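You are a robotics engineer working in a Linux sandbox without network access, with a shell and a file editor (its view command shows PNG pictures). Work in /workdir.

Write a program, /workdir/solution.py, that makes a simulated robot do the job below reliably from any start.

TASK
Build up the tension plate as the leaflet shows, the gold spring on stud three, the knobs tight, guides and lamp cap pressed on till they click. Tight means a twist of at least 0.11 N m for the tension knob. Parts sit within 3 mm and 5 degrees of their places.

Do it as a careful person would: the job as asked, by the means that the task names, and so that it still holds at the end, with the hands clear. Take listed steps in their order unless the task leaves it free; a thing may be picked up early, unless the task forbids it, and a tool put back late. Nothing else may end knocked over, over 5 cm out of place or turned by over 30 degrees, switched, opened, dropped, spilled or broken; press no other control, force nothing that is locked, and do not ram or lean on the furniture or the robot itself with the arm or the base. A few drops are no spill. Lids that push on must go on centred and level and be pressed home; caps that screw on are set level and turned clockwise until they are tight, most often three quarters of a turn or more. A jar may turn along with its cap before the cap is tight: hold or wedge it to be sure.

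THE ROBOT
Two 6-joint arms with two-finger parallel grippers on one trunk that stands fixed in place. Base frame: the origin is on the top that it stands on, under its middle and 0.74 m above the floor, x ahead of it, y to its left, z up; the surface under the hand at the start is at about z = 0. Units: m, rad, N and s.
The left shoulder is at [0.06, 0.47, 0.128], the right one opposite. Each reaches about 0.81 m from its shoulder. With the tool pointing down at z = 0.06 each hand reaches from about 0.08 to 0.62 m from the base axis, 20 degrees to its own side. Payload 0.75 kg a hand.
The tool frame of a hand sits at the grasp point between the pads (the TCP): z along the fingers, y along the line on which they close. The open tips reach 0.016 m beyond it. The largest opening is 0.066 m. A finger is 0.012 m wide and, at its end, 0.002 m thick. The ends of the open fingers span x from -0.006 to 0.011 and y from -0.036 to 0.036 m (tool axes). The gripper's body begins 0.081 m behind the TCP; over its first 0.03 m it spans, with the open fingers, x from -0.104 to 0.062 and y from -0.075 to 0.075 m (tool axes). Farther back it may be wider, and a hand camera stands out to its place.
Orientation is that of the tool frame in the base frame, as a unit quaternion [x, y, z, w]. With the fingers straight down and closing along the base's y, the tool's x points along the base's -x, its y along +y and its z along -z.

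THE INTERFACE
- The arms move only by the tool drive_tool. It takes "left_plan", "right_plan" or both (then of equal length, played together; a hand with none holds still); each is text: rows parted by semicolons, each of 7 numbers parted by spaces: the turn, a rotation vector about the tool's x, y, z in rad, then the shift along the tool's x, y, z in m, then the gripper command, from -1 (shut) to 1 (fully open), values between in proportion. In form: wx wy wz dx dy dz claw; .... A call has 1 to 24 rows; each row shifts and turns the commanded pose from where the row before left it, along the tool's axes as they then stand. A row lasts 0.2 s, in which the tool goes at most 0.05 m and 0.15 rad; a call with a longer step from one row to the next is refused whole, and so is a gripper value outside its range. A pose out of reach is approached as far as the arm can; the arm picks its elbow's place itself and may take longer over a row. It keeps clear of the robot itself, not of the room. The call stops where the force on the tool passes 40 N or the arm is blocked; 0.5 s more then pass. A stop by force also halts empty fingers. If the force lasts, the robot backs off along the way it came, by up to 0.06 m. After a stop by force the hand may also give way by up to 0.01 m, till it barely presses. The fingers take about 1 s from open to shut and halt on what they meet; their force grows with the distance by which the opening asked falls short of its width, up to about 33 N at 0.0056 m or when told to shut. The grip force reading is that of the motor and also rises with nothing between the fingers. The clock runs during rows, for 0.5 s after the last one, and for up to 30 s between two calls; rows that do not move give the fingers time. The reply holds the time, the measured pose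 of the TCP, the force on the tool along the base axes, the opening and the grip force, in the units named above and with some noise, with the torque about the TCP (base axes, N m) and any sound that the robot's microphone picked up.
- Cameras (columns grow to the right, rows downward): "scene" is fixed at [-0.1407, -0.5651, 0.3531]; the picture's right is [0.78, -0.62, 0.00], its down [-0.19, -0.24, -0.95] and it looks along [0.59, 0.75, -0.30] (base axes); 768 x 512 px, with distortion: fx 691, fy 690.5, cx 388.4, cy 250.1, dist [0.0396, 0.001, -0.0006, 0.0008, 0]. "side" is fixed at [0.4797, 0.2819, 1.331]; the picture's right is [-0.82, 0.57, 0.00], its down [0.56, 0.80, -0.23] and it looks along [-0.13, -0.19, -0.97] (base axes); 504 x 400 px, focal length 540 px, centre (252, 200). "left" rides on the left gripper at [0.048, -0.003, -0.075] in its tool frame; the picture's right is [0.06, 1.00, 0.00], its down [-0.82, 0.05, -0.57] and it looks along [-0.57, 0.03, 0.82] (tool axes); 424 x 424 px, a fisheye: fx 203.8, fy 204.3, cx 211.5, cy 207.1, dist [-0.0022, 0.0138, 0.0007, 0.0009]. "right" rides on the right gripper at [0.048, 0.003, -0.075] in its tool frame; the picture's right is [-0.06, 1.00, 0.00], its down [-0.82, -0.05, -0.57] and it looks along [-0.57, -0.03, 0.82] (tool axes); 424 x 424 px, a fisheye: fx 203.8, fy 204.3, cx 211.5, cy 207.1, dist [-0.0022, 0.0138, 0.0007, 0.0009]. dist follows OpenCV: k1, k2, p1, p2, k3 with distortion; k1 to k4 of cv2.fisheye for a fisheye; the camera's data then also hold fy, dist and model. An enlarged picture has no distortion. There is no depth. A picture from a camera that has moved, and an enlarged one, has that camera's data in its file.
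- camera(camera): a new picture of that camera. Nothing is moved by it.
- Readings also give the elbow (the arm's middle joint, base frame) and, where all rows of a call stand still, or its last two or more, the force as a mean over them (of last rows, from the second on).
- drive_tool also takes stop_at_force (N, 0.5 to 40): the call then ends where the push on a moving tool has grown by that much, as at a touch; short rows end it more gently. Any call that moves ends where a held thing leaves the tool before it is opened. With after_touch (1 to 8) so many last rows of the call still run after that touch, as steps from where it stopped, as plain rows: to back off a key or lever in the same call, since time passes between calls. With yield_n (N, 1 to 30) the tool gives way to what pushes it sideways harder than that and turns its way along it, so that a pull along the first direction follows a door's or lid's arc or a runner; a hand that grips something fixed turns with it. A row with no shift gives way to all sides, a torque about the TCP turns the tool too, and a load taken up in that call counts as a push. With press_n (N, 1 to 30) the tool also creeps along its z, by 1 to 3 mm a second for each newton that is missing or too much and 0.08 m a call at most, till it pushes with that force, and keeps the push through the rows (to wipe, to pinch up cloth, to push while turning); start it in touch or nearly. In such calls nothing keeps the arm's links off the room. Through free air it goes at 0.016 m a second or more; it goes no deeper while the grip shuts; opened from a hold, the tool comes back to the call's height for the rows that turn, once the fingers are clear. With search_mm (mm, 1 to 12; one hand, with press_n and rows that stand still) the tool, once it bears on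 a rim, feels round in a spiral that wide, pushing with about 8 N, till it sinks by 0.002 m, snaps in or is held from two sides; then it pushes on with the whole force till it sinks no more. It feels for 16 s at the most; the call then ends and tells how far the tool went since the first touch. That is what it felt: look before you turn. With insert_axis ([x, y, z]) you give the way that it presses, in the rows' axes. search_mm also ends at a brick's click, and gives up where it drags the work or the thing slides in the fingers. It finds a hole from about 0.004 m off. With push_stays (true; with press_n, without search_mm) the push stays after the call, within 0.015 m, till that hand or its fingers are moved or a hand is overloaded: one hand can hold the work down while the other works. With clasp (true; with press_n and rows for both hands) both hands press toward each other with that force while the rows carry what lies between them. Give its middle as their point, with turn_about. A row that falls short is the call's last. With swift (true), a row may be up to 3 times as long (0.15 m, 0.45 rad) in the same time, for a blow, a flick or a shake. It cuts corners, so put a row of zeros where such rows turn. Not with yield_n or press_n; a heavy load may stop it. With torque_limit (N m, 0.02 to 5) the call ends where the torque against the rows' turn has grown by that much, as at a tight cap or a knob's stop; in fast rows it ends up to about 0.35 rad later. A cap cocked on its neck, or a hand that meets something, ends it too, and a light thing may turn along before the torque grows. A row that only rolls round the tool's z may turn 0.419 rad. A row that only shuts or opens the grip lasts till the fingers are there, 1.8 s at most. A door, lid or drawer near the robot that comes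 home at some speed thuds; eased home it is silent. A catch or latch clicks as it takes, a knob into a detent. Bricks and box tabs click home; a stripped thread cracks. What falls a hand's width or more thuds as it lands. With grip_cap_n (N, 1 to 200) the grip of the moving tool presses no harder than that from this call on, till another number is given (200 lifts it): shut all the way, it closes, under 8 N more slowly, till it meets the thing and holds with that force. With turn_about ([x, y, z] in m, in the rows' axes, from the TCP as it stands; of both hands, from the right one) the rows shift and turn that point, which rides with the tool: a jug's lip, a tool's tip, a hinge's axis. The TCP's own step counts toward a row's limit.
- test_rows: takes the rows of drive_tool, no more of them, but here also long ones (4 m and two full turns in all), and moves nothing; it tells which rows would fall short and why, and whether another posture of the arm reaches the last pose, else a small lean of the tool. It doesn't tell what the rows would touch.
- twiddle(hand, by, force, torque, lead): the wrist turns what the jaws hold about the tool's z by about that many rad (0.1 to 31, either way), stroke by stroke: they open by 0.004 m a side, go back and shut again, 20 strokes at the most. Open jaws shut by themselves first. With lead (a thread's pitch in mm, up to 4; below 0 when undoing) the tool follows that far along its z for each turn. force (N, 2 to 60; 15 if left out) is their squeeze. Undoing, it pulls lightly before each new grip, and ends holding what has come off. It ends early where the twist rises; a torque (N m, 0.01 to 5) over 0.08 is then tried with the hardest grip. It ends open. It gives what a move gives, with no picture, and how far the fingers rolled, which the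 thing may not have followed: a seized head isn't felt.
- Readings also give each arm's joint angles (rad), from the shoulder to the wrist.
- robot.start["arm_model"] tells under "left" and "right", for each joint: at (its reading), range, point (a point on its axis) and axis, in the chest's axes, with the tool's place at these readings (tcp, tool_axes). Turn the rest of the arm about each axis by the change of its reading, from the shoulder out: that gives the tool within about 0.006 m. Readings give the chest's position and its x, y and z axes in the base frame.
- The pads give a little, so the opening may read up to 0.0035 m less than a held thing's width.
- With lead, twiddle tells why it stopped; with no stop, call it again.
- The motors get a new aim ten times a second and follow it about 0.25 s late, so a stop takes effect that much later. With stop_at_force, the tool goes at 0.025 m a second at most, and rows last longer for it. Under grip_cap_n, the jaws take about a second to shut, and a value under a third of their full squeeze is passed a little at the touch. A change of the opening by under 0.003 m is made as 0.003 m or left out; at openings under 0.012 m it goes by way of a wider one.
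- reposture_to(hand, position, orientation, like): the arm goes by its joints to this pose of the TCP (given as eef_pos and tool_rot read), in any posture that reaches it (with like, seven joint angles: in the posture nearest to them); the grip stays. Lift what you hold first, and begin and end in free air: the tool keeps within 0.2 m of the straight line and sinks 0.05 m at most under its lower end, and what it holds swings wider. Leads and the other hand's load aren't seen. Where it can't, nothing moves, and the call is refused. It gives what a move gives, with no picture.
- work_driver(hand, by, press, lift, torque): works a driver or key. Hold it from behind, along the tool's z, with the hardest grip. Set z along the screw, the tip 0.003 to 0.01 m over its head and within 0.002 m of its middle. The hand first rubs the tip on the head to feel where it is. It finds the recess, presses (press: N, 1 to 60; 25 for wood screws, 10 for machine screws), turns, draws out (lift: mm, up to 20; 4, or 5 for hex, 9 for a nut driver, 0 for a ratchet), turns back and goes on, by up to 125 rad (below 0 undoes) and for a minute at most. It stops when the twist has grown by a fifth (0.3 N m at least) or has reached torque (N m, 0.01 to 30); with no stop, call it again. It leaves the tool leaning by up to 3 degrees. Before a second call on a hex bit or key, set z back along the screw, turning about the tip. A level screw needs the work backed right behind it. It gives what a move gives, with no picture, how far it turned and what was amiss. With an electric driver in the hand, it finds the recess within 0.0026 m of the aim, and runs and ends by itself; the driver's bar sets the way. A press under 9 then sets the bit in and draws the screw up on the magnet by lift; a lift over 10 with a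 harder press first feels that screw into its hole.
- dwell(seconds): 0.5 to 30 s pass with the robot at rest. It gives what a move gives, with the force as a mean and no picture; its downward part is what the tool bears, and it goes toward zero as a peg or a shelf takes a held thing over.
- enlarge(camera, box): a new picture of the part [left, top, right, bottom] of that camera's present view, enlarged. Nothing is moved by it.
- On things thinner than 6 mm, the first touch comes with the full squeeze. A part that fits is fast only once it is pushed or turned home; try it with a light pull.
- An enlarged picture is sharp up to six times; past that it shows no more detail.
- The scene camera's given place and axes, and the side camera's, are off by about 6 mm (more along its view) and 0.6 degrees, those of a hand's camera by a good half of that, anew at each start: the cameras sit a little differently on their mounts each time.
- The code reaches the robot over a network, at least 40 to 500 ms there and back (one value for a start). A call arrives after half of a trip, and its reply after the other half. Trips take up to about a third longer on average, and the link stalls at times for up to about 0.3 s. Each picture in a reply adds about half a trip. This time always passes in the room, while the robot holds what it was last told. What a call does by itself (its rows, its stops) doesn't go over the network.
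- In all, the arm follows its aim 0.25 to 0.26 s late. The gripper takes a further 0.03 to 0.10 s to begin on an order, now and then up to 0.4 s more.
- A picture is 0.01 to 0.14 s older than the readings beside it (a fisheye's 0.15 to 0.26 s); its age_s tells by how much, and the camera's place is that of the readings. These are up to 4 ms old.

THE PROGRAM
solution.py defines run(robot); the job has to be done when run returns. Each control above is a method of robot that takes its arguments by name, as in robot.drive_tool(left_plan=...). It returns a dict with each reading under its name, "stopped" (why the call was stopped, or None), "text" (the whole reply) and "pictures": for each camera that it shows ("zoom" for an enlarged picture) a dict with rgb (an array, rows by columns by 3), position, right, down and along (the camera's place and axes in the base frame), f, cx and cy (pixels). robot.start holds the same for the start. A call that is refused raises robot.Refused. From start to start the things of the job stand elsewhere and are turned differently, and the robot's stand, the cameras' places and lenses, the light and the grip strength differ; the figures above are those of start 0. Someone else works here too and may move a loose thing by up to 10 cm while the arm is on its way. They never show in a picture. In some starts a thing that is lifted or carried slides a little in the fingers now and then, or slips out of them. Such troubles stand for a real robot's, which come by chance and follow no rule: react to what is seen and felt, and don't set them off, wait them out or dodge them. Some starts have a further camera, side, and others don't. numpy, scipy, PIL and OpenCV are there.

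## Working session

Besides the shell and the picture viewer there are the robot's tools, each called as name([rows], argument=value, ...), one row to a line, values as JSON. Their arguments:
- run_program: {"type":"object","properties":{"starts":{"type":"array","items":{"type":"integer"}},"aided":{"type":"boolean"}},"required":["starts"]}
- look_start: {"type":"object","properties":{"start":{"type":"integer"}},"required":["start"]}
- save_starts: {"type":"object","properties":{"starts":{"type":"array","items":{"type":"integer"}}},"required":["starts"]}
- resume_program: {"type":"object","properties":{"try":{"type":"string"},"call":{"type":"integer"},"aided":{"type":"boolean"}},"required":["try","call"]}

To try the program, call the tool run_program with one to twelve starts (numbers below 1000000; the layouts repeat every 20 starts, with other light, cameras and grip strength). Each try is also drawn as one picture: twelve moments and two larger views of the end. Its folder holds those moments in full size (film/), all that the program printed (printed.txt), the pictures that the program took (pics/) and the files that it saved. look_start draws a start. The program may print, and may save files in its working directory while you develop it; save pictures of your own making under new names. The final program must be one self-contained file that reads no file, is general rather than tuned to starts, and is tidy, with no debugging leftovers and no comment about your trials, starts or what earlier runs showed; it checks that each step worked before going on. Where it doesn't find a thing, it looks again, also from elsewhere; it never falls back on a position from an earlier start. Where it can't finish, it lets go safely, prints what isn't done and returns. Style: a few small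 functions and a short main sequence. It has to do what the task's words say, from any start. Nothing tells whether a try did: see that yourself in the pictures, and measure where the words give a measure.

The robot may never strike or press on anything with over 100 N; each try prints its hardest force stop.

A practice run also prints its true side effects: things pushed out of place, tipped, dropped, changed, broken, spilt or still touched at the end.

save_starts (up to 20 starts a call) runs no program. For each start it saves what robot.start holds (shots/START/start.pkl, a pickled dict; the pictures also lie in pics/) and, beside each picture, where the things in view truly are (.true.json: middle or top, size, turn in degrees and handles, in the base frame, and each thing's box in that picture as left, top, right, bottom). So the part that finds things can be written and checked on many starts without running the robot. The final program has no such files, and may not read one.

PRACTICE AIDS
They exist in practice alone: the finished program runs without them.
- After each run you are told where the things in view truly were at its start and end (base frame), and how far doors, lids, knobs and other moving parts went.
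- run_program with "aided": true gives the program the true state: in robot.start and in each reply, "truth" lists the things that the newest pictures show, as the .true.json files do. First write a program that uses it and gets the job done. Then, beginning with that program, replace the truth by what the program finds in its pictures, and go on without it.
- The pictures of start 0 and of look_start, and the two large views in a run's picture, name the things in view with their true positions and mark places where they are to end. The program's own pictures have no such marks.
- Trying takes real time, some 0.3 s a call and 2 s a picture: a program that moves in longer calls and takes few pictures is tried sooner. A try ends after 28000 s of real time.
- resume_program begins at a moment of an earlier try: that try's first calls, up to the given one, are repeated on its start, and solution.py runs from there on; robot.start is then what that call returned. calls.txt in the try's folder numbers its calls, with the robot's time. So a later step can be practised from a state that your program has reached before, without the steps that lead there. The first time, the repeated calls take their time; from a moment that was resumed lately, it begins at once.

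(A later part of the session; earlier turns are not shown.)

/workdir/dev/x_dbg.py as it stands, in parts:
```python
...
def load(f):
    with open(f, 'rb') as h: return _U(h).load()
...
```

View /workdir/start0/pics/000_scene.png

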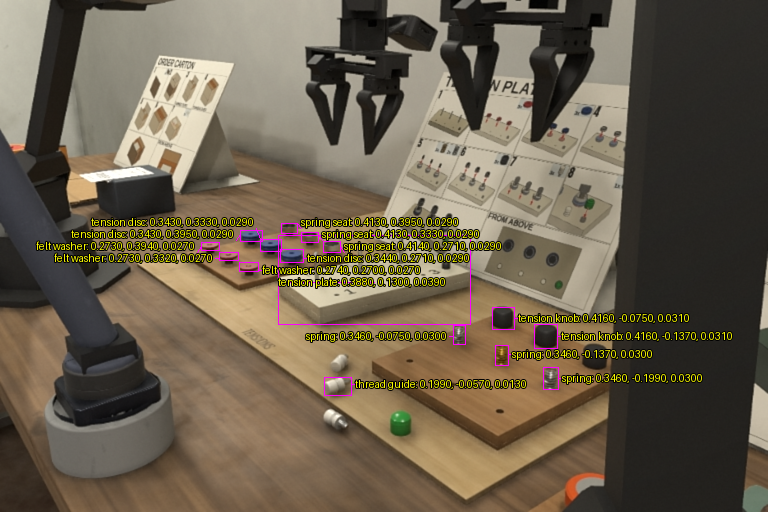

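```bash
cd /workdir && ls runs | tail -30 && for d in runs/030_*; do echo "== $d"; grep -c . $d/calls.txt; grep -v '^done' $d/printed.txt | cut -c1-150 | uniq -c | head -14; done
```

```text
022_start19
023_start19
024_start19
025_start19
026_start19
027_start19
028_start0
028_start3
028_start4
028_start7
029_start0
029_start11
029_start15
029_start16
029_start3
029_start7
029_start8
029_start9
030_start101
030_start102
030_start104
030_start105
030_start106
030_start107
030_start110
030_start112
030_start113
030_start114
030_start117
030_start118
== runs/030_start101
1072
      1 silver spring on stud 2: a part slipped out of the left hand
      7 silver spring on stud 2: the fingers missed the silver spring
      1 NOT DONE: silver spring on stud 2
      1 NOT DONE: gold spring on stud 3
      1 NOT DONE: tension knob on stud 1
      1 NOT DONE: tension knob on stud 2
      1 NOT DONE: tension knob on stud 3
      1 NOT DONE: thread guide in hole 1
      1 NOT DONE: thread guide in hole 2
      1 NOT DONE: thread guide in hole 3
      1 NOT DONE: lamp cap
== runs/030_start102
1544
      1 looking round: the fingertips could not be seen
      1 felt washer on stud 3: a part slipped out of the left hand
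      1 tension knob on stud 1: the tension knob is no longer where it was
== runs/030_start104
1637
      1 tension knob on stud 2: a part slipped out of the right hand
      2 thread guide in hole 2: the thread guide does not sit home
      1 thread guide in hole 3: a part slipped out of the right hand
== runs/030_start105
110
      3 looking round: the fingertips could not be seen
      1 NOT DONE: felt washer on stud 1
      1 NOT DONE: felt washer on stud 2
      1 NOT DONE: felt washer on stud 3
      1 NOT DONE: tension disc on stud 1
      1 NOT DONE: tension disc on stud 2
      1 NOT DONE: tension disc on stud 3
      1 NOT DONE: spring seat on stud 1
      1 NOT DONE: spring seat on stud 2
      1 NOT DONE: spring seat on stud 3
      1 NOT DONE: silver spring on stud 1
      1 NOT DONE: silver spring on stud 2
      1 NOT DONE: gold spring on stud 3
      1 NOT DONE: tension knob on stud 1
== runs/030_start106
2325
      1 tension disc on stud 2: a part slipped out of the left hand
      1 thread guide in hole 1: the fingers missed the thread guide
      1 thread guide in hole 2: the thread guide is not held properly
      8 thread guide in hole 3: no thread guide was found
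      1 NOT DONE: thread guide in hole 3
      1 NOT DONE: lamp cap
== runs/030_start107
2383
      1 felt washer on stud 3: a part slipped out of the left hand
      1 felt washer on stud 3: no felt washer was found
      1 spring seat on stud 2: a part slipped out of the left hand
      8 spring seat on stud 3: no spring seat was found
      1 NOT DONE: spring seat on stud 3
      1 NOT DONE: silver spring on stud 1
      1 NOT DONE: silver spring on stud 2
      1 NOT DONE: gold spring on stud 3
      1 NOT DONE: tension knob on stud 1
      1 NOT DONE: tension knob on stud 2
      1 NOT DONE: tension knob on stud 3
      1 NOT DONE: thread guide in hole 1
      1 NOT DONE: thread guide in hole 2
      1 NOT DONE: thread guide in hole 3
== runs/030_start110
532
      1 tension disc on stud 2: a part slipped out of the left hand
      2 tension disc on stud 3: something stands in the way of the fingers beside the tension disc
      6 tension disc on stud 3: the plate can not be found again
      1 NOT DONE: tension disc on stud 3
      1 NOT DONE: spring seat on stud 1
      1 NOT DONE: spring seat on stud 2
      1 NOT DONE: spring seat on stud 3
      1 NOT DONE: silver spring on stud 1
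      1 NOT DONE: silver spring on stud 2
      1 NOT DONE: gold spring on stud 3
      1 NOT DONE: tension knob on stud 1
      1 NOT DONE: tension knob on stud 2
      1 NOT DONE: tension knob on stud 3
      1 NOT DONE: thread guide in hole 1
== runs/030_start112
438
      1 felt washer on stud 2: a part slipped out of the left hand
      8 felt washer on stud 3: something stands in the way of the fingers beside the felt washer
      1 NOT DONE: felt washer on stud 3
      1 NOT DONE: tension disc on stud 1
      1 NOT DONE: tension disc on stud 2
      1 NOT DONE: tension disc on stud 3
      1 NOT DONE: spring seat on stud 1
      1 NOT DONE: spring seat on stud 2
      1 NOT DONE: spring seat on stud 3
      1 NOT DONE: silver spring on stud 1
      1 NOT DONE: silver spring on stud 2
      1 NOT DONE: gold spring on stud 3
      1 NOT DONE: tension knob on stud 1
      1 NOT DONE: tension knob on stud 2
== runs/030_start113
1419
      2 thread guide in hole 3: the thread guide is not held properly
== runs/030_start114
2743
      1 tension disc on stud 3: a part slipped out of the left hand
      1 thread guide in hole 2: the thread guide is not held properly
      1 thread guide in hole 2: something stands in the way of the fingers beside the thread guide
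      8 thread guide in hole 3: no thread guide was found
      1 NOT DONE: thread guide in hole 3
      1 NOT DONE: lamp cap
== runs/030_start117
1409
== runs/030_start118
62
      3 looking round: the fingertips could not be seen
      1 NOT DONE: felt washer on stud 1
      1 NOT DONE: felt washer on stud 2
      1 NOT DONE: felt washer on stud 3
      1 NOT DONE: tension disc on stud 1
      1 NOT DONE: tension disc on stud 2
      1 NOT DONE: tension disc on stud 3
      1 NOT DONE: spring seat on stud 1
      1 NOT DONE: spring seat on stud 2
      1 NOT DONE: spring seat on stud 3
      1 NOT DONE: silver spring on stud 1
      1 NOT DONE: silver spring on stud 2
      1 NOT DONE: gold spring on stud 3
      1 NOT DONE: tension knob on stud 1
```

```bash
cd /workdir && cat tmp/lib.py tmp/ed.py tmp/l4.py tmp/s3.py tmp/l1.py; cat tmp/c4.py
```

```text
import sys,glob; sys.path+=['/workdir/tmp']
for _f in sorted(glob.glob('/workdir/dev/[a-h]_*.py'))+['/workdir/dev/x_dbg.py']: exec(compile(open(_f).read(),_f,'exec'))
from mont import mont
def bgr(v): return v.lens['rgb'][...,::-1].copy()
def dots(im,uv,c,r=1):
    for u in np.clip(uv,-999,1999): cv2.circle(im,(int(round(u[0]*8)),int(round(u[1]*8))),int(r*8),c,-1,cv2.LINE_AA,3)
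def fix_white(D):
    for a in D['arms']:
        if hasattr(a,'white'): continue
        cs=[]
        for v in D['views']:
            if v.arm is not a: continue
            r,ok=v.plan(D['cal'].plate,np.arange(-.1,.1,.005),np.arange(-.05,.05,.005)); ok&=r.max(2)>90
            if ok.sum()>100: cs.append(np.median(r[ok],0))
        a.white=np.median(cs,0)
def sub(f,a,b,n=1):
    f='/workdir/dev/'+f; s=open(f).read(); assert s.count(a)>=1,(f,a); open(f,'w').write(s.replace(a,b) if n==0 else s.replace(a,b,n))
def between(f,a,b,new):
    f='/workdir/dev/'+f; s=open(f).read(); i=s.index(a); j=s.index(b,i+1) if b else len(s); open(f,'w').write(s[:i]+new+s[j:])
exec(open('tmp/lib.py').read())
import re
from collections import defaultdict
out=[]; st=defaultdict(list)
for run in sorted(glob.glob('runs/029_*')+glob.glob('runs/030_*')):
    op={}
    for l in open(run+'/dbg.txt'):
        m=re.match(r'\[(\d+) \d+\]\s+load .*\] ([\d.]+) ([\d.]+)',l)
        if m: op[int(m[1])]=(float(m[2]),float(m[3]))
    for n,tag,d in load(run+'/seen.pkl'):
        if tag!='load' or op[n][1]<.002: continue
        view,kind,exp,old=d; L=inv(view.tool)@exp; L[1,3]=0
        new,share=locate_load(view,kind,L,op[n][1])
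        g=gap(inv(view.tool)@old,new)*[1e3,1e3,1e3,57,57,57]; ge=gap(L,new)*[1e3,1e3,1e3,57,57,57]
        st[kind.name+(' pin' if op[n][1]<.006 else '')].append(share)
        if (np.abs(g[[0,2]]).max()>1.3 or np.abs(g[3:]).max()>3 or share<.3):
            print(run[5:],n,kind.name,op[n],'share',round(share,2),'vs old',g[[0,2,4]],'vs exp',ge[[0,2,4]]); out.append((run,n,view,kind,view.tool@new,op[n][1]))
for k,v in st.items(): print(k,len(v),np.percentile(v,[0,5,25,50,100]))
ims=[]
for run,n,v,kind,P,o in out[:30]:
    im=bgr(v); T=inv(v.eye)@P; dots(im,project(v.lens,carry(T,kind.edges(inv(T)[:3,3],o)[0][::2])),(0,255,0),1.3); ims.append(im)
mont(ims,'tmp/o.png',6,.5,[f'{r[14:]} {n}' for r,n,*_ in out])
# usage: s3.py dir:lo-hi[:tags] ...   draws saved views
exec(open('tmp/lib.py').read())
ims=[]; W=int(os.environ.get('W',320))
def draw(view,kind,poses,n):
    im=bgr(view)
    for P,c in zip(poses,((0,255,0),)):
        T=inv(view.eye)@P
        pts,_=kind.edges(inv(T)[:3,3]); dots(im,project(view.lens,carry(T,pts[::2])),c,.9)
    im=cv2.resize(im,(W,W),interpolation=cv2.INTER_AREA); cv2.putText(im,str(n),(5,16),0,.5,(0,255,255),1); ims.append(im)
for a in sys.argv[1:]:
    a=a.split(':'); S=load(glob.glob(f'runs/{a[0]}/seen.pkl' if '_' in a[0] else f'runs/*_start{a[0]}/seen.pkl')[-1]); lo,hi=map(int,a[1].split('-'))
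    for n,tag,d in S:
        if not lo<=n<=hi or (len(a)>2 and tag not in a[2]): continue
        name=f'{a[0]} {n} {tag}'
        if tag in('offer','inspect','measure'):
            for v in d[0]: draw(v,d[1],d[3:],name)
        if tag=='unseen':
            for v in d[0]: draw(v,d[1],[],name)
        if tag in('grasp','load'): draw(d[0],d[1],d[3:],name)
c=min(1280//W,len(ims))
cv2.imwrite('tmp/o.png',np.vstack([np.hstack([i for i in (ims+[ims[0]*0]*8)[k:k+c]]) for k in range(0,len(ims),c)]))
exec(open('tmp/lib.py').read())
def dbg(*a): print(*a,end=' ')
C=load('tmp/cases.pkl'); rng=np.random.default_rng(0)
k=int(sys.argv[1]); m=int(sys.argv[2])
if len(sys.argv)>3: C=[c for c in C if c[2][1].name.split()[-1] in sys.argv[3]]
for run,n,d in C[k::m]:
    views,kind,_,old=d; t=time.time()
    place=carry(old,kind.middle)+rng.uniform(-1,1,3)*[.009,.009,.014]
    print(run[5:-9],n,kind.name,end=' ')
    pose,share=locate_part(views,kind,place); ok=looks_like(views,kind,pose)
    dp=(carry(pose,kind.middle)-carry(old,kind.middle))*1e3; da=np.degrees(angle(pose[:3,2],old[:3,2]))
    print('=>',round(share,2),ok,dp,round(da),"z",round(pose[2,3]*1e3,1),pose[:3,2],'t',round(time.time()-t,1),'BAD' if np.abs(dp).max()>1.6 or da>6 or not ok else '',flush=True)
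exec(open('tmp/lib.py').read())
from collections import defaultdict
st=defaultdict(list); cases=[]
def inside(view,kind,pose):
    T=inv(view.eye)@pose
    uv=project(view.lens,carry(T,kind.edges(inv(T)[:3,3])[0]))
    m=cv2.fillConvexPoly(np.zeros(view.rgb.shape[:2],np.uint8),cv2.convexHull(uv.astype(np.int32)),1)
    m=cv2.erode(m,np.ones((7,7)))>0
    a,b,l=tones(view,view.rgb[m])
    return np.median(a),np.median(b),np.median(a+b),np.median(l),np.subtract(*np.percentile(l,[85,15]))
for run in sorted(glob.glob('runs/0[23][0-9]_*/seen.pkl')):
    try: S=load(run)
    except Exception as e: print(run,e); continue
    for n,tag,d in S:
        if tag=='measure' and len(d)==4 and hasattr(d[0][0].arm,'white'):
            if run.startswith('runs/030_start107') and n>700: continue
            cases.append((run,n,d))
            for v in d[0]: st[d[1].name].append(inside(v,d[1],d[3]))
for k,v in st.items():
    v=np.array(v); print(k,len(v))
    for nm,c in zip('a b a+b light spread'.split(),v.T): print('   ',nm,np.percentile(c,[0,2,10,50,90,98,100]))
save(cases,'tmp/cases.pkl')
t=time.time()
for i in range(50): GUIDE.edges(np.array([.05,.02,.1]))
print((time.time()-t)/50, len(cases))
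```

```bash
cd /workdir && for s in 106 113 114 104; do echo "== $s"; grep -n -B9 -A2 "TROUBLE.*\(not held\|missed\|slipped out.*\)" runs/030_start$s/dbg.txt | grep -A3 -B9 "guide" | cut -c1-190 | head -60; done
```

```text
== 106
61-[260 534]    at [ 0.1  -0.29 -0.86] False
62:[262 538] TROUBLE tension disc on stud 2 a part slipped out of the left hand
63-[270 563]    whole plate [-0.14  0.31  0.83  5.31 -3.84  1.07] [1.   1.   0.82 1.  ]
64-[276 575]    plate [-0.53 -0.07 -0.45  0.71  1.67 -1.35] [0.92 0.24 0.93 0.84] 0.7
--
296-[1119 2422]    twist 0.03 [0.   0.19 0.19]
297-[1125 2436]    plate [ 1.48  0.62 -0.01  0.28  0.37  2.  ] [1.   0.92 0.86 0.73] 0.8
298-[1128 2439]    plate [ 0.21 -0.85  0.25 -1.53  0.9   2.59] [0.91 1.   0.96 0.41] 1.0
299-[1128 2439]   inspect tension knob left [-0.33  0.8  -5.38 -0.21 -0.12 -0.  ] 0.71
300-[1128 2439] DONE; next thread guide in hole 1 real 3737 cpu 54
301-[1133 2451] measured thread guide spot [189.22 192.09  20.  ] foot [183.64 178.7   13.55] axis [0.44 0.9  0.03] [0.17 0.68]
302-[1133 2451]  route 8.9 right -120 left 5 least 1.2
303-[1138 2470]   grasp right lean 30 stretch 0.565 moved [-0.35 -0.15 -0.62] 0.67
304-[1144 2478]    at [-0.12  0.02  0.63] False
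305:[1145 2480] TROUBLE thread guide in hole 1 the fingers missed the thread guide
306-[1153 2506]    whole plate [ 0.02 -0.04  0.27  1.61 -2.83 -0.04] [1.   0.95 1.   1.  ]
307-[1157 2513]    plate [-0.38  0.48 -0.45 -0.02 -1.09 -1.63] [0.76 0.   0.5  0.7 ] 0.66
--
335-[1250 2691]    plate [-0.3   0.32 -0.86  0.94 -1.13 -0.44] [0.77 0.   0.5  0.73] 0.68
336-[1253 2694]    plate [-0.08 -0.48  0.14 -0.63 -1.89  0.08] [0.45 0.11 0.55 0.76] 0.78
337-[1253 2694]   inspect thread guide left [-0.29  0.67  0.31  0.08  3.27 -0.  ] 0.74
338-[1253 2694] DONE; next thread guide in hole 2 real 3984 cpu 59
339-[1259 2711] measured thread guide spot [ 307.28 -258.3    20.  ] foot [ 297.28 -262.6     9.99] axis [0.95 0.3  0.01] [0.23 0.71]
340-[1259 2711]  route 0.1 right -90 left 0 least 0.1
341-[1262 2720]   grasp right lean 0 stretch 0.333 moved [-0.23  0.23 -0.35] 0.85
342-[1267 2728]    at [-0.21 -0.16 -0.52] False
343-[1270 2732]    load thread guide [ 3.45 -2.09 10.85] change [-0.45 -2.09  0.57 -0.68 -0.22  0.  ] 0.19 0.0046
344:[1270 2732] TROUBLE thread guide in hole 2 the thread guide is not held properly
345-[1274 2743]    whole plate [-0.1   1.62  0.1  -3.21  1.84 -0.96] [0.95 0.95 1.   0.95]
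346-[1281 2765]    touch [ 408.66 -137.67   30.53] [-0.4, 0.5, 1.4] STOP
== 113
347-[1178 2194]    plate [-0.2  -0.5  -0.15  0.3  -0.32 -2.19] [0.81 0.84 0.53 0.92] 0.84
348-[1181 2197]    plate [ 0.11  1.03 -0.02  1.18  0.9   0.22] [0.89 0.92 0.88 0.27] 0.89
349-[1181 2197]   inspect thread guide left [ 0.12 -0.37 -0.27  0.27 -2.82 -0.01] 0.7
350-[1181 2197] DONE; next thread guide in hole 3 real 3493 cpu 52
351-[1188 2216] measured thread guide spot [ 485.83 -274.33   20.  ] foot [ 483.76 -259.58   16.21] axis [ 0.14 -0.99  0.02] [0.11 0.73]
352-[1188 2216]  route 7.2 right -95 left 0 least 7.2
353-[1191 2224]   grasp right lean 16 stretch 0.437 moved [ 0.27 -0.1   0.18] 0.56
354-[1196 2230]    at [-0.15  0.56 -0.27] False
355-[1199 2234]    load thread guide [ 2.64  0.08 13.3 ] change [-0.8   0.08  1.13  0.57 -0.34  0.  ] 0.21 0.0046
356:[1199 2234] TROUBLE thread guide in hole 3 the thread guide is not held properly
357-[1205 2251]    whole plate [ 0.18 -0.12  0.54 -3.89  5.59  2.72] [1.   1.   0.96 0.73]
358-[1213 2278]    touch [230.86 -60.48  15.04] [-1.1, 0.0, 0.7] STOP
359-[1214 2280]    touch [231.92 -57.63  14.79] [0.4, 0.2, 2.2] STOP
360-[1223 2299]    plate [ 0.06 -0.1  -0.76  0.67 -1.79 -1.8 ] [0.84 1.   0.99 0.11] 0.99
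361-[1223 2299]   inspect thread guide left [ 1.98 -1.8   8.2  -0.37  0.21  0.  ] 0.09
362-[1229 2316] measured thread guide spot [225.13 -46.02  14.96] foot [230.48 -59.63  15.49] axis [-0.5   0.86 -0.01] [0.17 0.64]
363-[1229 2316]  route 1.9 right -90 left 0 least 1.9
364-[1233 2328]   grasp right lean 0 stretch 0.458 moved [-0.6   0.06 -0.16] 0.68
365-[1238 2334]    at [ 0.41 -0.57  0.09] False
366-[1241 2338]    load thread guide [ 3.81 -1.87 11.89] change [ 0.08 -1.87 -0.18  0.01 -0.19 -0.  ] 0.22 0.0046
367:[1241 2338] TROUBLE thread guide in hole 3 the thread guide is not held properly
368-[1245 2347]    whole plate [-0.19 -0.26  1.03 -1.   -2.37  0.67] [1.   1.   0.99 0.7 ]
369-[1252 2373]    touch [232.75 -58.69  15.21] [0.8, 0.6, 0.3] STOP
== 114
72-[289 526] DONE; next tension disc on stud 3 real 491 cpu 22
73-[294 538] measured tension disc spot [356.02 394.89  20.  ] foot [353.99 398.1   26.  ] axis [ 0.   -0.01  1.  ] [0.73 0.37]
74-[294 538]  route 1.5 left 0 left 0 least 1.5
75-[296 542]   grasp left lean 0 stretch 0.322 moved [-0.06  0.27 -0.14] 0.76
76-[301 548]    at [-0.36 -0.36 -0.11] False
77:[303 552] TROUBLE tension disc on stud 3 a part slipped out of the left hand
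78-[311 574]    whole plate [-0.14 -0.07  0.49 -1.73  4.76  0.27] [0.93 1.   0.95 1.  ]
79-[315 582]    plate [ 0.61 -0.55 -0.68  0.63 -1.47 -1.49] [0.61 0.86 0.8  0.  ] 0.82
--
361-[1312 2564]    load thread guide [ 3.25  0.26 12.98] change [-0.08 -0.01 -0.22  0.44 -0.27 -0.  ] 0.42 0.0046
362-[1317 2573]    offered [ 0.73  1.24 -1.8   0.33  1.92  0.  ] 0.42
363-[1319 2578]   grasp left lean 19 stretch 0.484 moved [ 0.81 -0.73 -0.03] 0.32
364-[1325 2585]    at [ 1.    0.1  -0.41] False
365-[1331 2600]    load thread guide [ 3.56  0.46 29.43] change [-0.46  0.46 -0.12  0.1   0.6   0.  ] 0.29 0.0114
366-[1331 2600]   insert left cost 0.2 stretch 0.46 lean 0
367-[1335 2612]    plate [ 0.44 -0.5   0.29  0.69 -0.68 -0.38] [0.85 0.97 0.19 0.35] 1.0
368-[1337 2613]    plate [-0.23  0.17  0.22  0.12 -0.79  1.  ] [0.92 0.81 0.08 0.3 ] 0.76
369-[1338 2613]    load thread guide [ 3.9   1.01 29.46] change [-0.35  0.54 -0.02  0.33  0.42  0.  ] 0.18 0.0114
370:[1338 2613] TROUBLE thread guide in hole 2 the thread guide is not held properly
371-[1343 2628]    whole plate [-0.34  0.57  0.61 -4.01  2.15 -0.36] [0.88 1.   0.97 0.68]
372-[1350 2654]    touch [147.36  93.77   0.62] [-0.3, 0.9, -0.1] STOP
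== 104
229-[790 1734]   grasp right lean 0 stretch 0.48 moved [-0.29  0.36 -0.11] 0.56
230-[796 1744]    at [-0.2  -1.26 -1.79] False
231-[799 1748]    load tension knob [ 3.05  0.68 19.03] change [ 0.42  0.68 -0.22  0.37  0.18  0.  ] 0.72 0.0222
232:[802 1762] TROUBLE tension knob on stud 2 a part slipped out of the right hand
233-[810 1787]    whole plate [ 0.01 -0.17 -0.29  2.13 -0.58 -4.2 ] [0.99 0.97 0.92 0.97]
234-[814 1795]    plate [-1.07 -0.58 -0.41 -1.44  0.64  5.53] [0.99 0.59 0.93 1.  ] 1.0
--
401-[1406 3158]    press 18 [-0.35  0.76  2.28] [-0.07 -1.11 15.76 -0.05 -0.08 -0.02] ['heard: snap']
402-[1411 3167]    plate [ 0.02 -0.3  -0.02 -0.54 -1.25 -0.2 ] [0.95 0.46 0.81 0.76] 0.62
403-[1413 3170]   inspect thread guide left [ 0.14  0.57  0.84 -0.1  -1.44 -0.01] 0.61
404-[1413 3170] DONE; next thread guide in hole 3 real 4768 cpu 64
405-[1419 3187] measured thread guide spot [ 236.93 -275.57   20.  ] foot [ 224.59 -277.76    9.1 ] axis [ 1.    0.06 -0.02] [0.24 0.59]
406-[1419 3187]  route 2.0 right -90 left 0 least 1.9
407-[1422 3196]   grasp right lean 0 stretch 0.273 moved [-0.07  0.04 -0.08] 0.77
408-[1427 3204]    at [-0.14  0.41  0.15] False
409-[1430 3209]    load thread guide [ 4.15 -0.86 11.66] change [-0.36 -0.86  0.59  0.3   0.33  0.  ] 0.39 0.0047
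410:[1431 3213] TROUBLE thread guide in hole 3 a part slipped out of the right hand
411-[1437 3230]    whole plate [ 1.01 -0.23  0.67 -0.4   1.79 -4.76] [0.99 1.   0.99 1.  ]
412-[1441 3241]    plate [-1.14 -0.41 -0.83  0.45 -0.34  4.96] [1.   1.   0.47 0.  ] 0.88
```

```bash
cd /workdir && grep -n -B4 -A14 "TROUBLE.*no longer" runs/030_start102/dbg.txt | cut -c1-260; echo; grep -n -A32 "TROUBLE.*slipped" runs/030_start110/dbg.txt | cut -c1-220 | head -50; grep -l "no longer" runs/*/printed.txt
```

```text
196-[709 1267] measured tension knob spot [ 427.86 -154.68   20.  ] foot [ 417.59 -163.71   24.86] axis [-0.  0.  1.] [0.62 0.34]
197-[709 1267]  route 11.0 right 30 right 30 least 0.0
198-[711 1270]  relay 12 7.0 right 0 0 [ 0.    0.    1.    0.14 -0.01  0.01]
199-[715 1286]   grasp right lean 0 stretch 0.483 moved [-1.   -0.52  0.34] 0.08
200:[715 1286] TROUBLE tension knob on stud 1 the tension knob is no longer where it was
201-[722 1305]    whole plate [ 0.62  1.39  0.94 -1.83  3.98  1.62] [1.   0.97 0.85 0.97]
202-[725 1309]    plate [ 0.13 -1.32  0.97  0.29 -2.38 -1.97] [0.59 0.65 1.   1.  ] 0.81
203-[728 1312]    plate [ 0.52  1.8   0.53  3.3  -2.41  0.94] [0.97 0.68 0.95 0.89] 1.0
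204-[728 1312]   inspect tension knob left [-2.44 -2.63 -7.24 -0.98 -0.09 -0.  ] 0.17
205-[734 1328] measured tension knob spot [ 431.36 -220.18   20.  ] foot [ 420.99 -225.54   25.02] axis [-0.  0.  1.] [0.59 0.41]
206-[734 1328]  route 11.0 right 25 right 25 least 0.1
207-[736 1332]  relay 12 7.1 right 0 0 [0.   0.   1.   0.23 0.03 0.01]
208-[740 1347]   grasp right lean 0 stretch 0.449 moved [-0.19  0.26 -0.14] 0.67
209-[745 1353]    at [-0.58 -0.2   0.31] False
210-[748 1358]    load tension knob [ 5.26 -0.03 21.24] change [ 0.08 -0.03 -0.32  0.79  0.26  0.  ] 0.75 0.0223
211-[750 1366]    touch [229.01  34.06   8.65] [0.5, 0.9, 0.8] STOP
212-[751 1367]    touch [229.01  33.76   8.65] [0.6, 1.0, 0.8] STOP
213-[759 1388] measured tension knob spot [228.81  33.86  17.89] foot [229.26  30.03  10.39] axis [-0. -0.  1.] [0.75 0.45]
214-[759 1388]  route 0.1 left 0 left 0 least 0.1

71:[272 646] TROUBLE tension disc on stud 2 a part slipped out of the left hand
72-[278 665]    whole plate [ 0.4  -0.25 -0.53 -1.63 -1.54 -0.98] [1.   0.89 0.91 1.  ]
73-[282 677]    plate [-0.52  0.32  0.75  2.51  0.78 -1.23] [0.73 0.92 0.95 0.62] 1.0
74-[285 681]    plate [-0.12 -0.35 -0.29 -0.47  0.79  1.94] [0.99 0.92 0.81 0.78] 1.0
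75-[285 681]   inspect tension disc right [-2.88  1.58  2.9  -0.14  0.02 -0.  ] 0.08
76-[291 699] measured tension disc spot [327.85 295.69  20.  ] foot [326.7  295.9   26.94] axis [ 0. -0.  1.] [0.77 0.12]
77-[291 699]  route 2.6 left 0 left 0 least 0.7
78-[293 703]   grasp left lean 0 stretch 0.336 moved [-0.02 -0.09 -0.3 ] 0.79
79-[298 711]    at [ 0.12 -0.14 -0.2 ] False
80-[301 716]    load tension disc [ 3.17 -0.1  14.65] change [ 0.11 -0.1  -0.15 -0.1   0.1   0.  ] 0.72 0.0296
81-[301 716]   insert left cost 4.0 stretch 0.567 lean 0
82-[305 731]    plate [-0.26  0.14  0.71  1.84 -0.25 -0.34] [0.28 0.84 0.68 0.86] 0.81
83-[306 731]    load tension disc [ 3.23 -0.09 14.65] change [-0.06  0.    0.    0.18  0.38 -0.  ] 0.77 0.0296
84-[312 741]    gate [-0.63 -1.36  3.85] tilt [-0.12 -0.06]
85-[314 744]    down [ 0.09 -1.85 -0.32] of 37.2 [0.2, -1.2, 10.2] None
86-[315 748]    search [ -0.14   1.65 -10.09] ['the left tool went since the first touch: [-0.0001, 0.0032, -0.0096]', 'stopped in row 8 (left hand): it sank and bears again, or is held from two sides; the commanded pose
87-[320 755]    down [-0.16  0.93 -9.97] of 37.2 [-1.5, 2.9, -0.9] STOP
88-[327 775]    plate [ 0.43  0.29 -0.83  2.11  0.62 -1.25] [0.76 0.95 0.91 0.54] 1.0
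89-[330 779]    plate [ 0.12 -0.27 -0.09 -0.85  0.67  1.91] [1.   0.92 0.89 0.81] 1.0
90-[330 779]   inspect tension disc right [-0.75  0.87  0.07 -0.22  0.05 -0.  ] 0.77
91-[330 779] DONE; next tension disc on stud 3 real 850 cpu 24
92-[361 846] parts 0.05 14 [('silver spring', array([ 343.55, -302.67])), ('gold spring', array([ 341.78, -237.06])), ('thread guide', array([ 354.27, -124.85])), ('spring seat', array([400.25, 298.47])), ('spring seat',
93-[366 859] measured tension disc spot [324.92 208.32  20.  ] foot [323.62 208.57  18.12] axis [-0.   -0.01  1.  ] [0.69 0.08]
94-[366 859]  route 0.1 left 0 left 0 least 0.1
95-[368 862]   grasp left lean 0 stretch 0.384 moved [ 0.18 -0.26 -0.28] 0.72
96-[371 868]    at [-0.75  1.71 15.23] STOP
97-[373 871]    at [-0.51  1.52 15.23] STOP
98-[373 871] TROUBLE tension disc on stud 3 something stands in the way of the fingers beside the tension disc
99-[380 892]    whole plate [ 0.09  0.01 -0.5  -1.58 -1.67 -1.06] [1.   0.86 0.91 1.  ]
100-[384 900]    plate [-0.07 -0.08  0.92  0.2   1.43  0.83] [1.   0.92 0.78 0.49] 1.0
101-[387 904]    plate [-0.54 -0.14  0.05  0.98  0.7  -0.45] [0.89 0.95 0.81 0.  ] 0.35
102-[387 904]   inspect tension disc left [-1.36 -2.21 -7.64 -0.09 -0.01 -0.  ] 0.09
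103-[392 918] measured tension disc spot [323.62 208.55  22.12] foot [323.92 208.39  17.61] axis [-0.  0.  1.] [0.7  0.09]
runs/030_start102/printed.txt
```

```bash
cd /workdir && sed -n 103,135p runs/030_start110/dbg.txt | cut -c1-220; ls runs/030_start110 runs/030_start110/film | head -40
```

```text
[392 918] measured tension disc spot [323.62 208.55  22.12] foot [323.92 208.39  17.61] axis [-0.  0.  1.] [0.7  0.09]
[392 918]  route 100.1 left 0 left 0 least 100.1
[394 921]   grasp left lean 0 stretch 0.384 moved [-0.03 -0.02 -0.05] 0.73
[396 925]    at [-0.4  -0.28 15.53] STOP
[398 928]    at [ 0.01 -0.46 11.72] STOP
[398 928] TROUBLE tension disc on stud 3 something stands in the way of the fingers beside the tension disc
[405 954]    whole plate [ 0.  0. -0.  0.  0. -0.] [0. 0. 0. 0.]
[405 954]    whole plate [  -37.89   144.27    -0.86     3.75    -1.41 -1500.  ] [0. 0. 0. 0.]
[407 961]    whole plate [    5.35   157.36    -0.24     3.21    -1.49 -1337.96] [0.   0.03 0.93 0.  ]
[407 961]    whole plate [ 104.5   152.32   -1.27   -1.94    4.34 1054.69] [0.07 0.03 0.   0.54]
[410 972]    whole plate [  90.29  140.77   -0.07   -2.35   -2.1  1193.61] [0.01 0.   0.03 0.03]
[410 972]    whole plate [ 0.69  0.73  0.11  2.58  1.01 -1.88] [0.26 0.97 0.93 0.  ]
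[413 983]    whole plate [ 0.17  0.09 -1.09 -1.09  0.41  1.24] [0.41 0.92 0.16 0.  ]
[413 983]    whole plate [ 131.17   32.26    2.48    3.63  -13.34 1107.69] [0.15 0.05 0.19 0.08]
[416 992]    whole plate [ 134.02   23.05   -0.59   -5.09   -0.57 1028.14] [0.01 0.   0.05 0.05]
[416 992]    whole plate [  56.25   55.85   -0.64   -2.06   -5.16 1565.8 ] [0.45 0.   0.   1.  ]
[418 997]    whole plate [  55.69   55.91   -0.87   -5.41   -1.46 1567.95] [0.53 0.03 0.01 0.89]
[418 997]    whole plate [94.43  0.82 -0.29  2.96 -2.74 -3.34] [0.47 0.14 0.59 0.  ]
[418 997] TROUBLE tension disc on stud 3 the plate can not be found again
[424 1016]    whole plate [ 0.36 -0.18 -0.42 -1.06 -1.67  0.15] [0.41 0.95 0.18 0.  ]
[424 1016]    whole plate [ 132.43   31.31    0.55   -0.59   -3.63 1068.92] [0.16 0.   0.14 0.11]
[427 1027]    whole plate [ 131.23   25.72    0.1    -3.95   -1.44 1075.87] [0.11 0.03 0.15 0.03]
[427 1027]    whole plate [87.82  0.34 -0.59  1.7  -3.16 -1.76] [0.42 0.11 0.61 0.  ]
[430 1039]    whole plate [92.39 -0.69  0.31  1.59  1.71  0.42] [0.41 0.11 0.61 0.  ]
[430 1039]    whole plate [92.15 -0.66  0.16  3.12 -0.52 -0.36] [0.41 0.08 0.61 0.  ]
[433 1052]    whole plate [90.76  0.71 -0.31 -1.82  1.75  0.05] [0.35 0.03 0.61 0.08]
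[433 1052]    whole plate [-0.28  0.83 -0.06  2.91 -2.14 -1.4 ] [0.31 0.95 0.97 0.05]
[435 1057]    whole plate [ 0.5   0.3  -0.56  0.38 -0.98 -1.72] [0.45 0.86 1.   0.  ]
[435 1057]    whole plate [ 0.53  0.29 -0.66  2.21 -2.93 -1.81] [0.45 0.95 0.99 0.  ]
[439 1070]    whole plate [ 0.28 -0.56 -0.24  2.22 -1.12 -1.76] [0.31 0.92 0.72 0.  ]
[439 1070]    whole plate [83.36 -0.7  -0.13  1.44 -0.19 -1.55] [0.34 0.05 0.64 0.03]
[439 1070] TROUBLE tension disc on stud 3 the plate can not be found again
[446 1094]    whole plate [ 0.55 -0.38 -0.3  -1.53 -0.01  2.72] [0.42 0.89 0.19 0.  ]
runs/030_start110:
calls.txt
dbg.txt
film
film.png
log.pkl
pics
printed.txt
seen.pkl
solution.py
state128.pkl
state170.pkl
state214.pkl
state255.pkl
state330.pkl
state532.pkl

runs/030_start110/film:
00_0s.png
01_40s.png
02_94s.png
03_148s.png
04_219s.png
05_312s.png
06_484s.png
07_672s.png
08_831s.png
09_972s.png
10_1208s.png
11_1401s.png
```

```bash
cd /workdir && ls runs/030_start110/pics | awk -F_ '$1>=392 && $1<=415' | grep png; sed -n 396,406p runs/030_start110/calls.txt | cut -c1-200; python3 -c "
import cv2,glob,numpy as np
fs=[f for f in sorted(glob.glob('runs/030_start110/pics/*.png'))][-44:-30]
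print(fs)
ims=[cv2.resize(cv2.imread(f),(300,300)) for f in fs[:12]]
cv2.imwrite('tmp/o.png',np.vstack([np.hstack(ims[i:i+4]) for i in (0,4,8)]))
"
```

```text
393_left.png
395_left.png
398_right.png
400_right.png
403_right.png
405_right.png
407_right.png
409_right.png
411_right.png
414_zoom.png
396 924.9 s drive_tool
397 926.3 s drive_tool
398 927.9 s drive_tool
399 934.9 s drive_tool
400 937.6 s drive_tool
401 943.0 s drive_tool
402 945.8 s drive_tool
403 948.1 s drive_tool
404 954.0 s drive_tool
405 954.3 s camera
406 960.6 s drive_tool
['runs/030_start110/pics/431_left.png', 'runs/030_start110/pics/434_zoom.png', 'runs/030_start110/pics/435_left.png', 'runs/030_start110/pics/437_zoom.png', 'runs/030_start110/pics/438_left.png', 'runs/030_start110/pics/441_zoom.png', 'runs/030_start110/pics/443_zoom.png', 'runs/030_start110/pics/445_zoom.png', 'runs/030_start110/pics/457_left.png', 'runs/030_start110/pics/459_left.png', 'runs/030_start110/pics/463_left.png', 'runs/030_start110/pics/466_left.png', 'runs/030_start110/pics/469_left.png', 'runs/030_start110/pics/471_left.png']
```

View /workdir/runs/030_start110/film/09_972s.png

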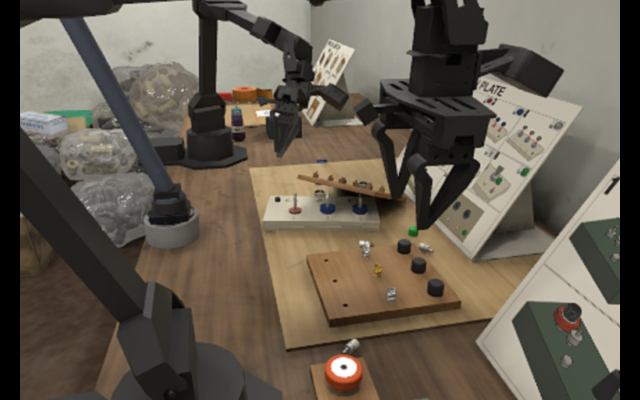

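```bash
cd /workdir && grep -h "snap" runs/030_*/dbg.txt runs/029_*/dbg.txt | awk '{print $3,$4}' | sort | uniq -c; sed -n 346,352p runs/030_start106/dbg.txt | cut -c1-200;  sed -n 372,392p runs/030_start114/dbg.txt | cut -c1-200; cat > tmp/v1.py <<'E'
exec(open('tmp/lib.py').read())
ims=[]
for run,lo,hi in(('030_start106',1270,1290),('030_start114',1340,1352)):
    for n,tag,d in load(f'runs/{run}/seen.pkl'):
        if tag=='spots' and lo<n<hi:
            view,rgb,step,room=d
            im=np.clip(rgb[...,::-1],0,255).astype(np.uint8); r=cv2.applyColorMap(np.clip(room*6000,0,255).astype(np.uint8),cv2.COLORMAP_JET)
            ims.append(cv2.resize(np.hstack([im,r]),None,fx=2.5,fy=2.5))
cv2.imwrite('tmp/o.png',np.vstack(ims))
E
python3 tmp/v1.py
```

```text
      1 press 13
     15 press 18
      8 press 23
      5 press 28
      1 press 32
      1 press 35
[1281 2765]    touch [ 408.66 -137.67   30.53] [-0.4, 0.5, 1.4] STOP
[1282 2767]    touch [ 409.09 -137.88   30.52] [-0.9, -0.6, -0.5] STOP
[1291 2787]    plate [-0.04 -1.29  0.3  -1.33 -0.66  0.96] [0.81 0.49 0.26 0.97] 1.0
[1291 2787]   inspect thread guide left [-1.49  2.45  6.07  0.06 -0.06  0.  ] 0.07
[1297 2804] measured thread guide spot [ 402.37 -126.23   30.5 ] foot [ 409.21 -137.46   29.95] axis [-0.5   0.87  0.01] [0.15 0.67]
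[1297 2804]  route 0.1 right -90 left 0 least 0.1
[1301 2818]   grasp right lean 0 stretch 0.496 moved [-0.24 -0.09  0.04] 0.66
[1350 2654]    touch [147.36  93.77   0.62] [-0.3, 0.9, -0.1] STOP
[1351 2655]    touch [147.98  92.33   0.69] [0.2, 0.5, 0.1] STOP
[1356 2663]    plate [ 0.43 -0.8  -0.28  1.64 -1.29 -1.95] [0.82 0.86 0.43 0.89] 0.84
[1359 2666]    plate [-0.02  0.32 -0.62  1.63 -1.37  1.31] [0.91 0.73 0.7  0.35] 0.97
[1359 2666]   inspect thread guide left [ 2.02 -2.18  7.67 -0.12 -0.46  0.  ] 0.07
[1364 2676] not seen thread guide [147.81  92.43  14.14] ['silver spring', 'silver spring']
[1370 2692] measured thread guide spot [ 242.11 -146.85   20.  ] foot [ 256.55 -146.36   13.72] axis [-1.   -0.04 -0.05] [0.17 0.53]
[1370 2692]  route 0.1 right -90 left 0 least 0.1
[1374 2707]   grasp right lean 0 stretch 0.389 moved [-0.43  0.23  0.04] 0.6
[1377 2710]    at [ 0.56 -0.22 11.45] STOP
[1379 2713]    at [ 0.79  0.65 11.51] STOP
[1379 2713] TROUBLE thread guide in hole 2 something stands in the way of the fingers beside the thread guide
[1387 2736]    whole plate [-0.51  0.62  0.82  0.87  1.7   0.33] [0.85 1.   0.88 0.65]
[1391 2744]    plate [ 0.26 -1.22 -0.4   0.82 -0.74 -2.25] [0.89 0.92 0.51 0.81] 0.85
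[1394 2747]    plate [ 0.32  0.83 -0.59  1.18 -1.02  2.03] [0.85 0.78 0.69 0.19] 0.96
[1394 2747]   inspect thread guide left [ 1.83 -1.9   8.09  0.15  0.85 -0.  ] 0.07
[1400 2762] measured thread guide spot [ 243.13 -146.9    13.09] foot [ 256.68 -145.98   13.91] axis [-1.   -0.05 -0.01] [0.17 0.6 ]
[1400 2762]  route 100.1 right -90 left 0 least 2.7
[1402 2766]  relay 12 12.3 right 1 -105 [-0.5   0.87  0.    0.35 -0.21  0.01]
[1406 2786]   grasp right lean 15 stretch 0.413 moved [ 0.04 -0.03 -0.27] 0.6
[1411 2793]    at [0.35 0.45 0.33] False
```

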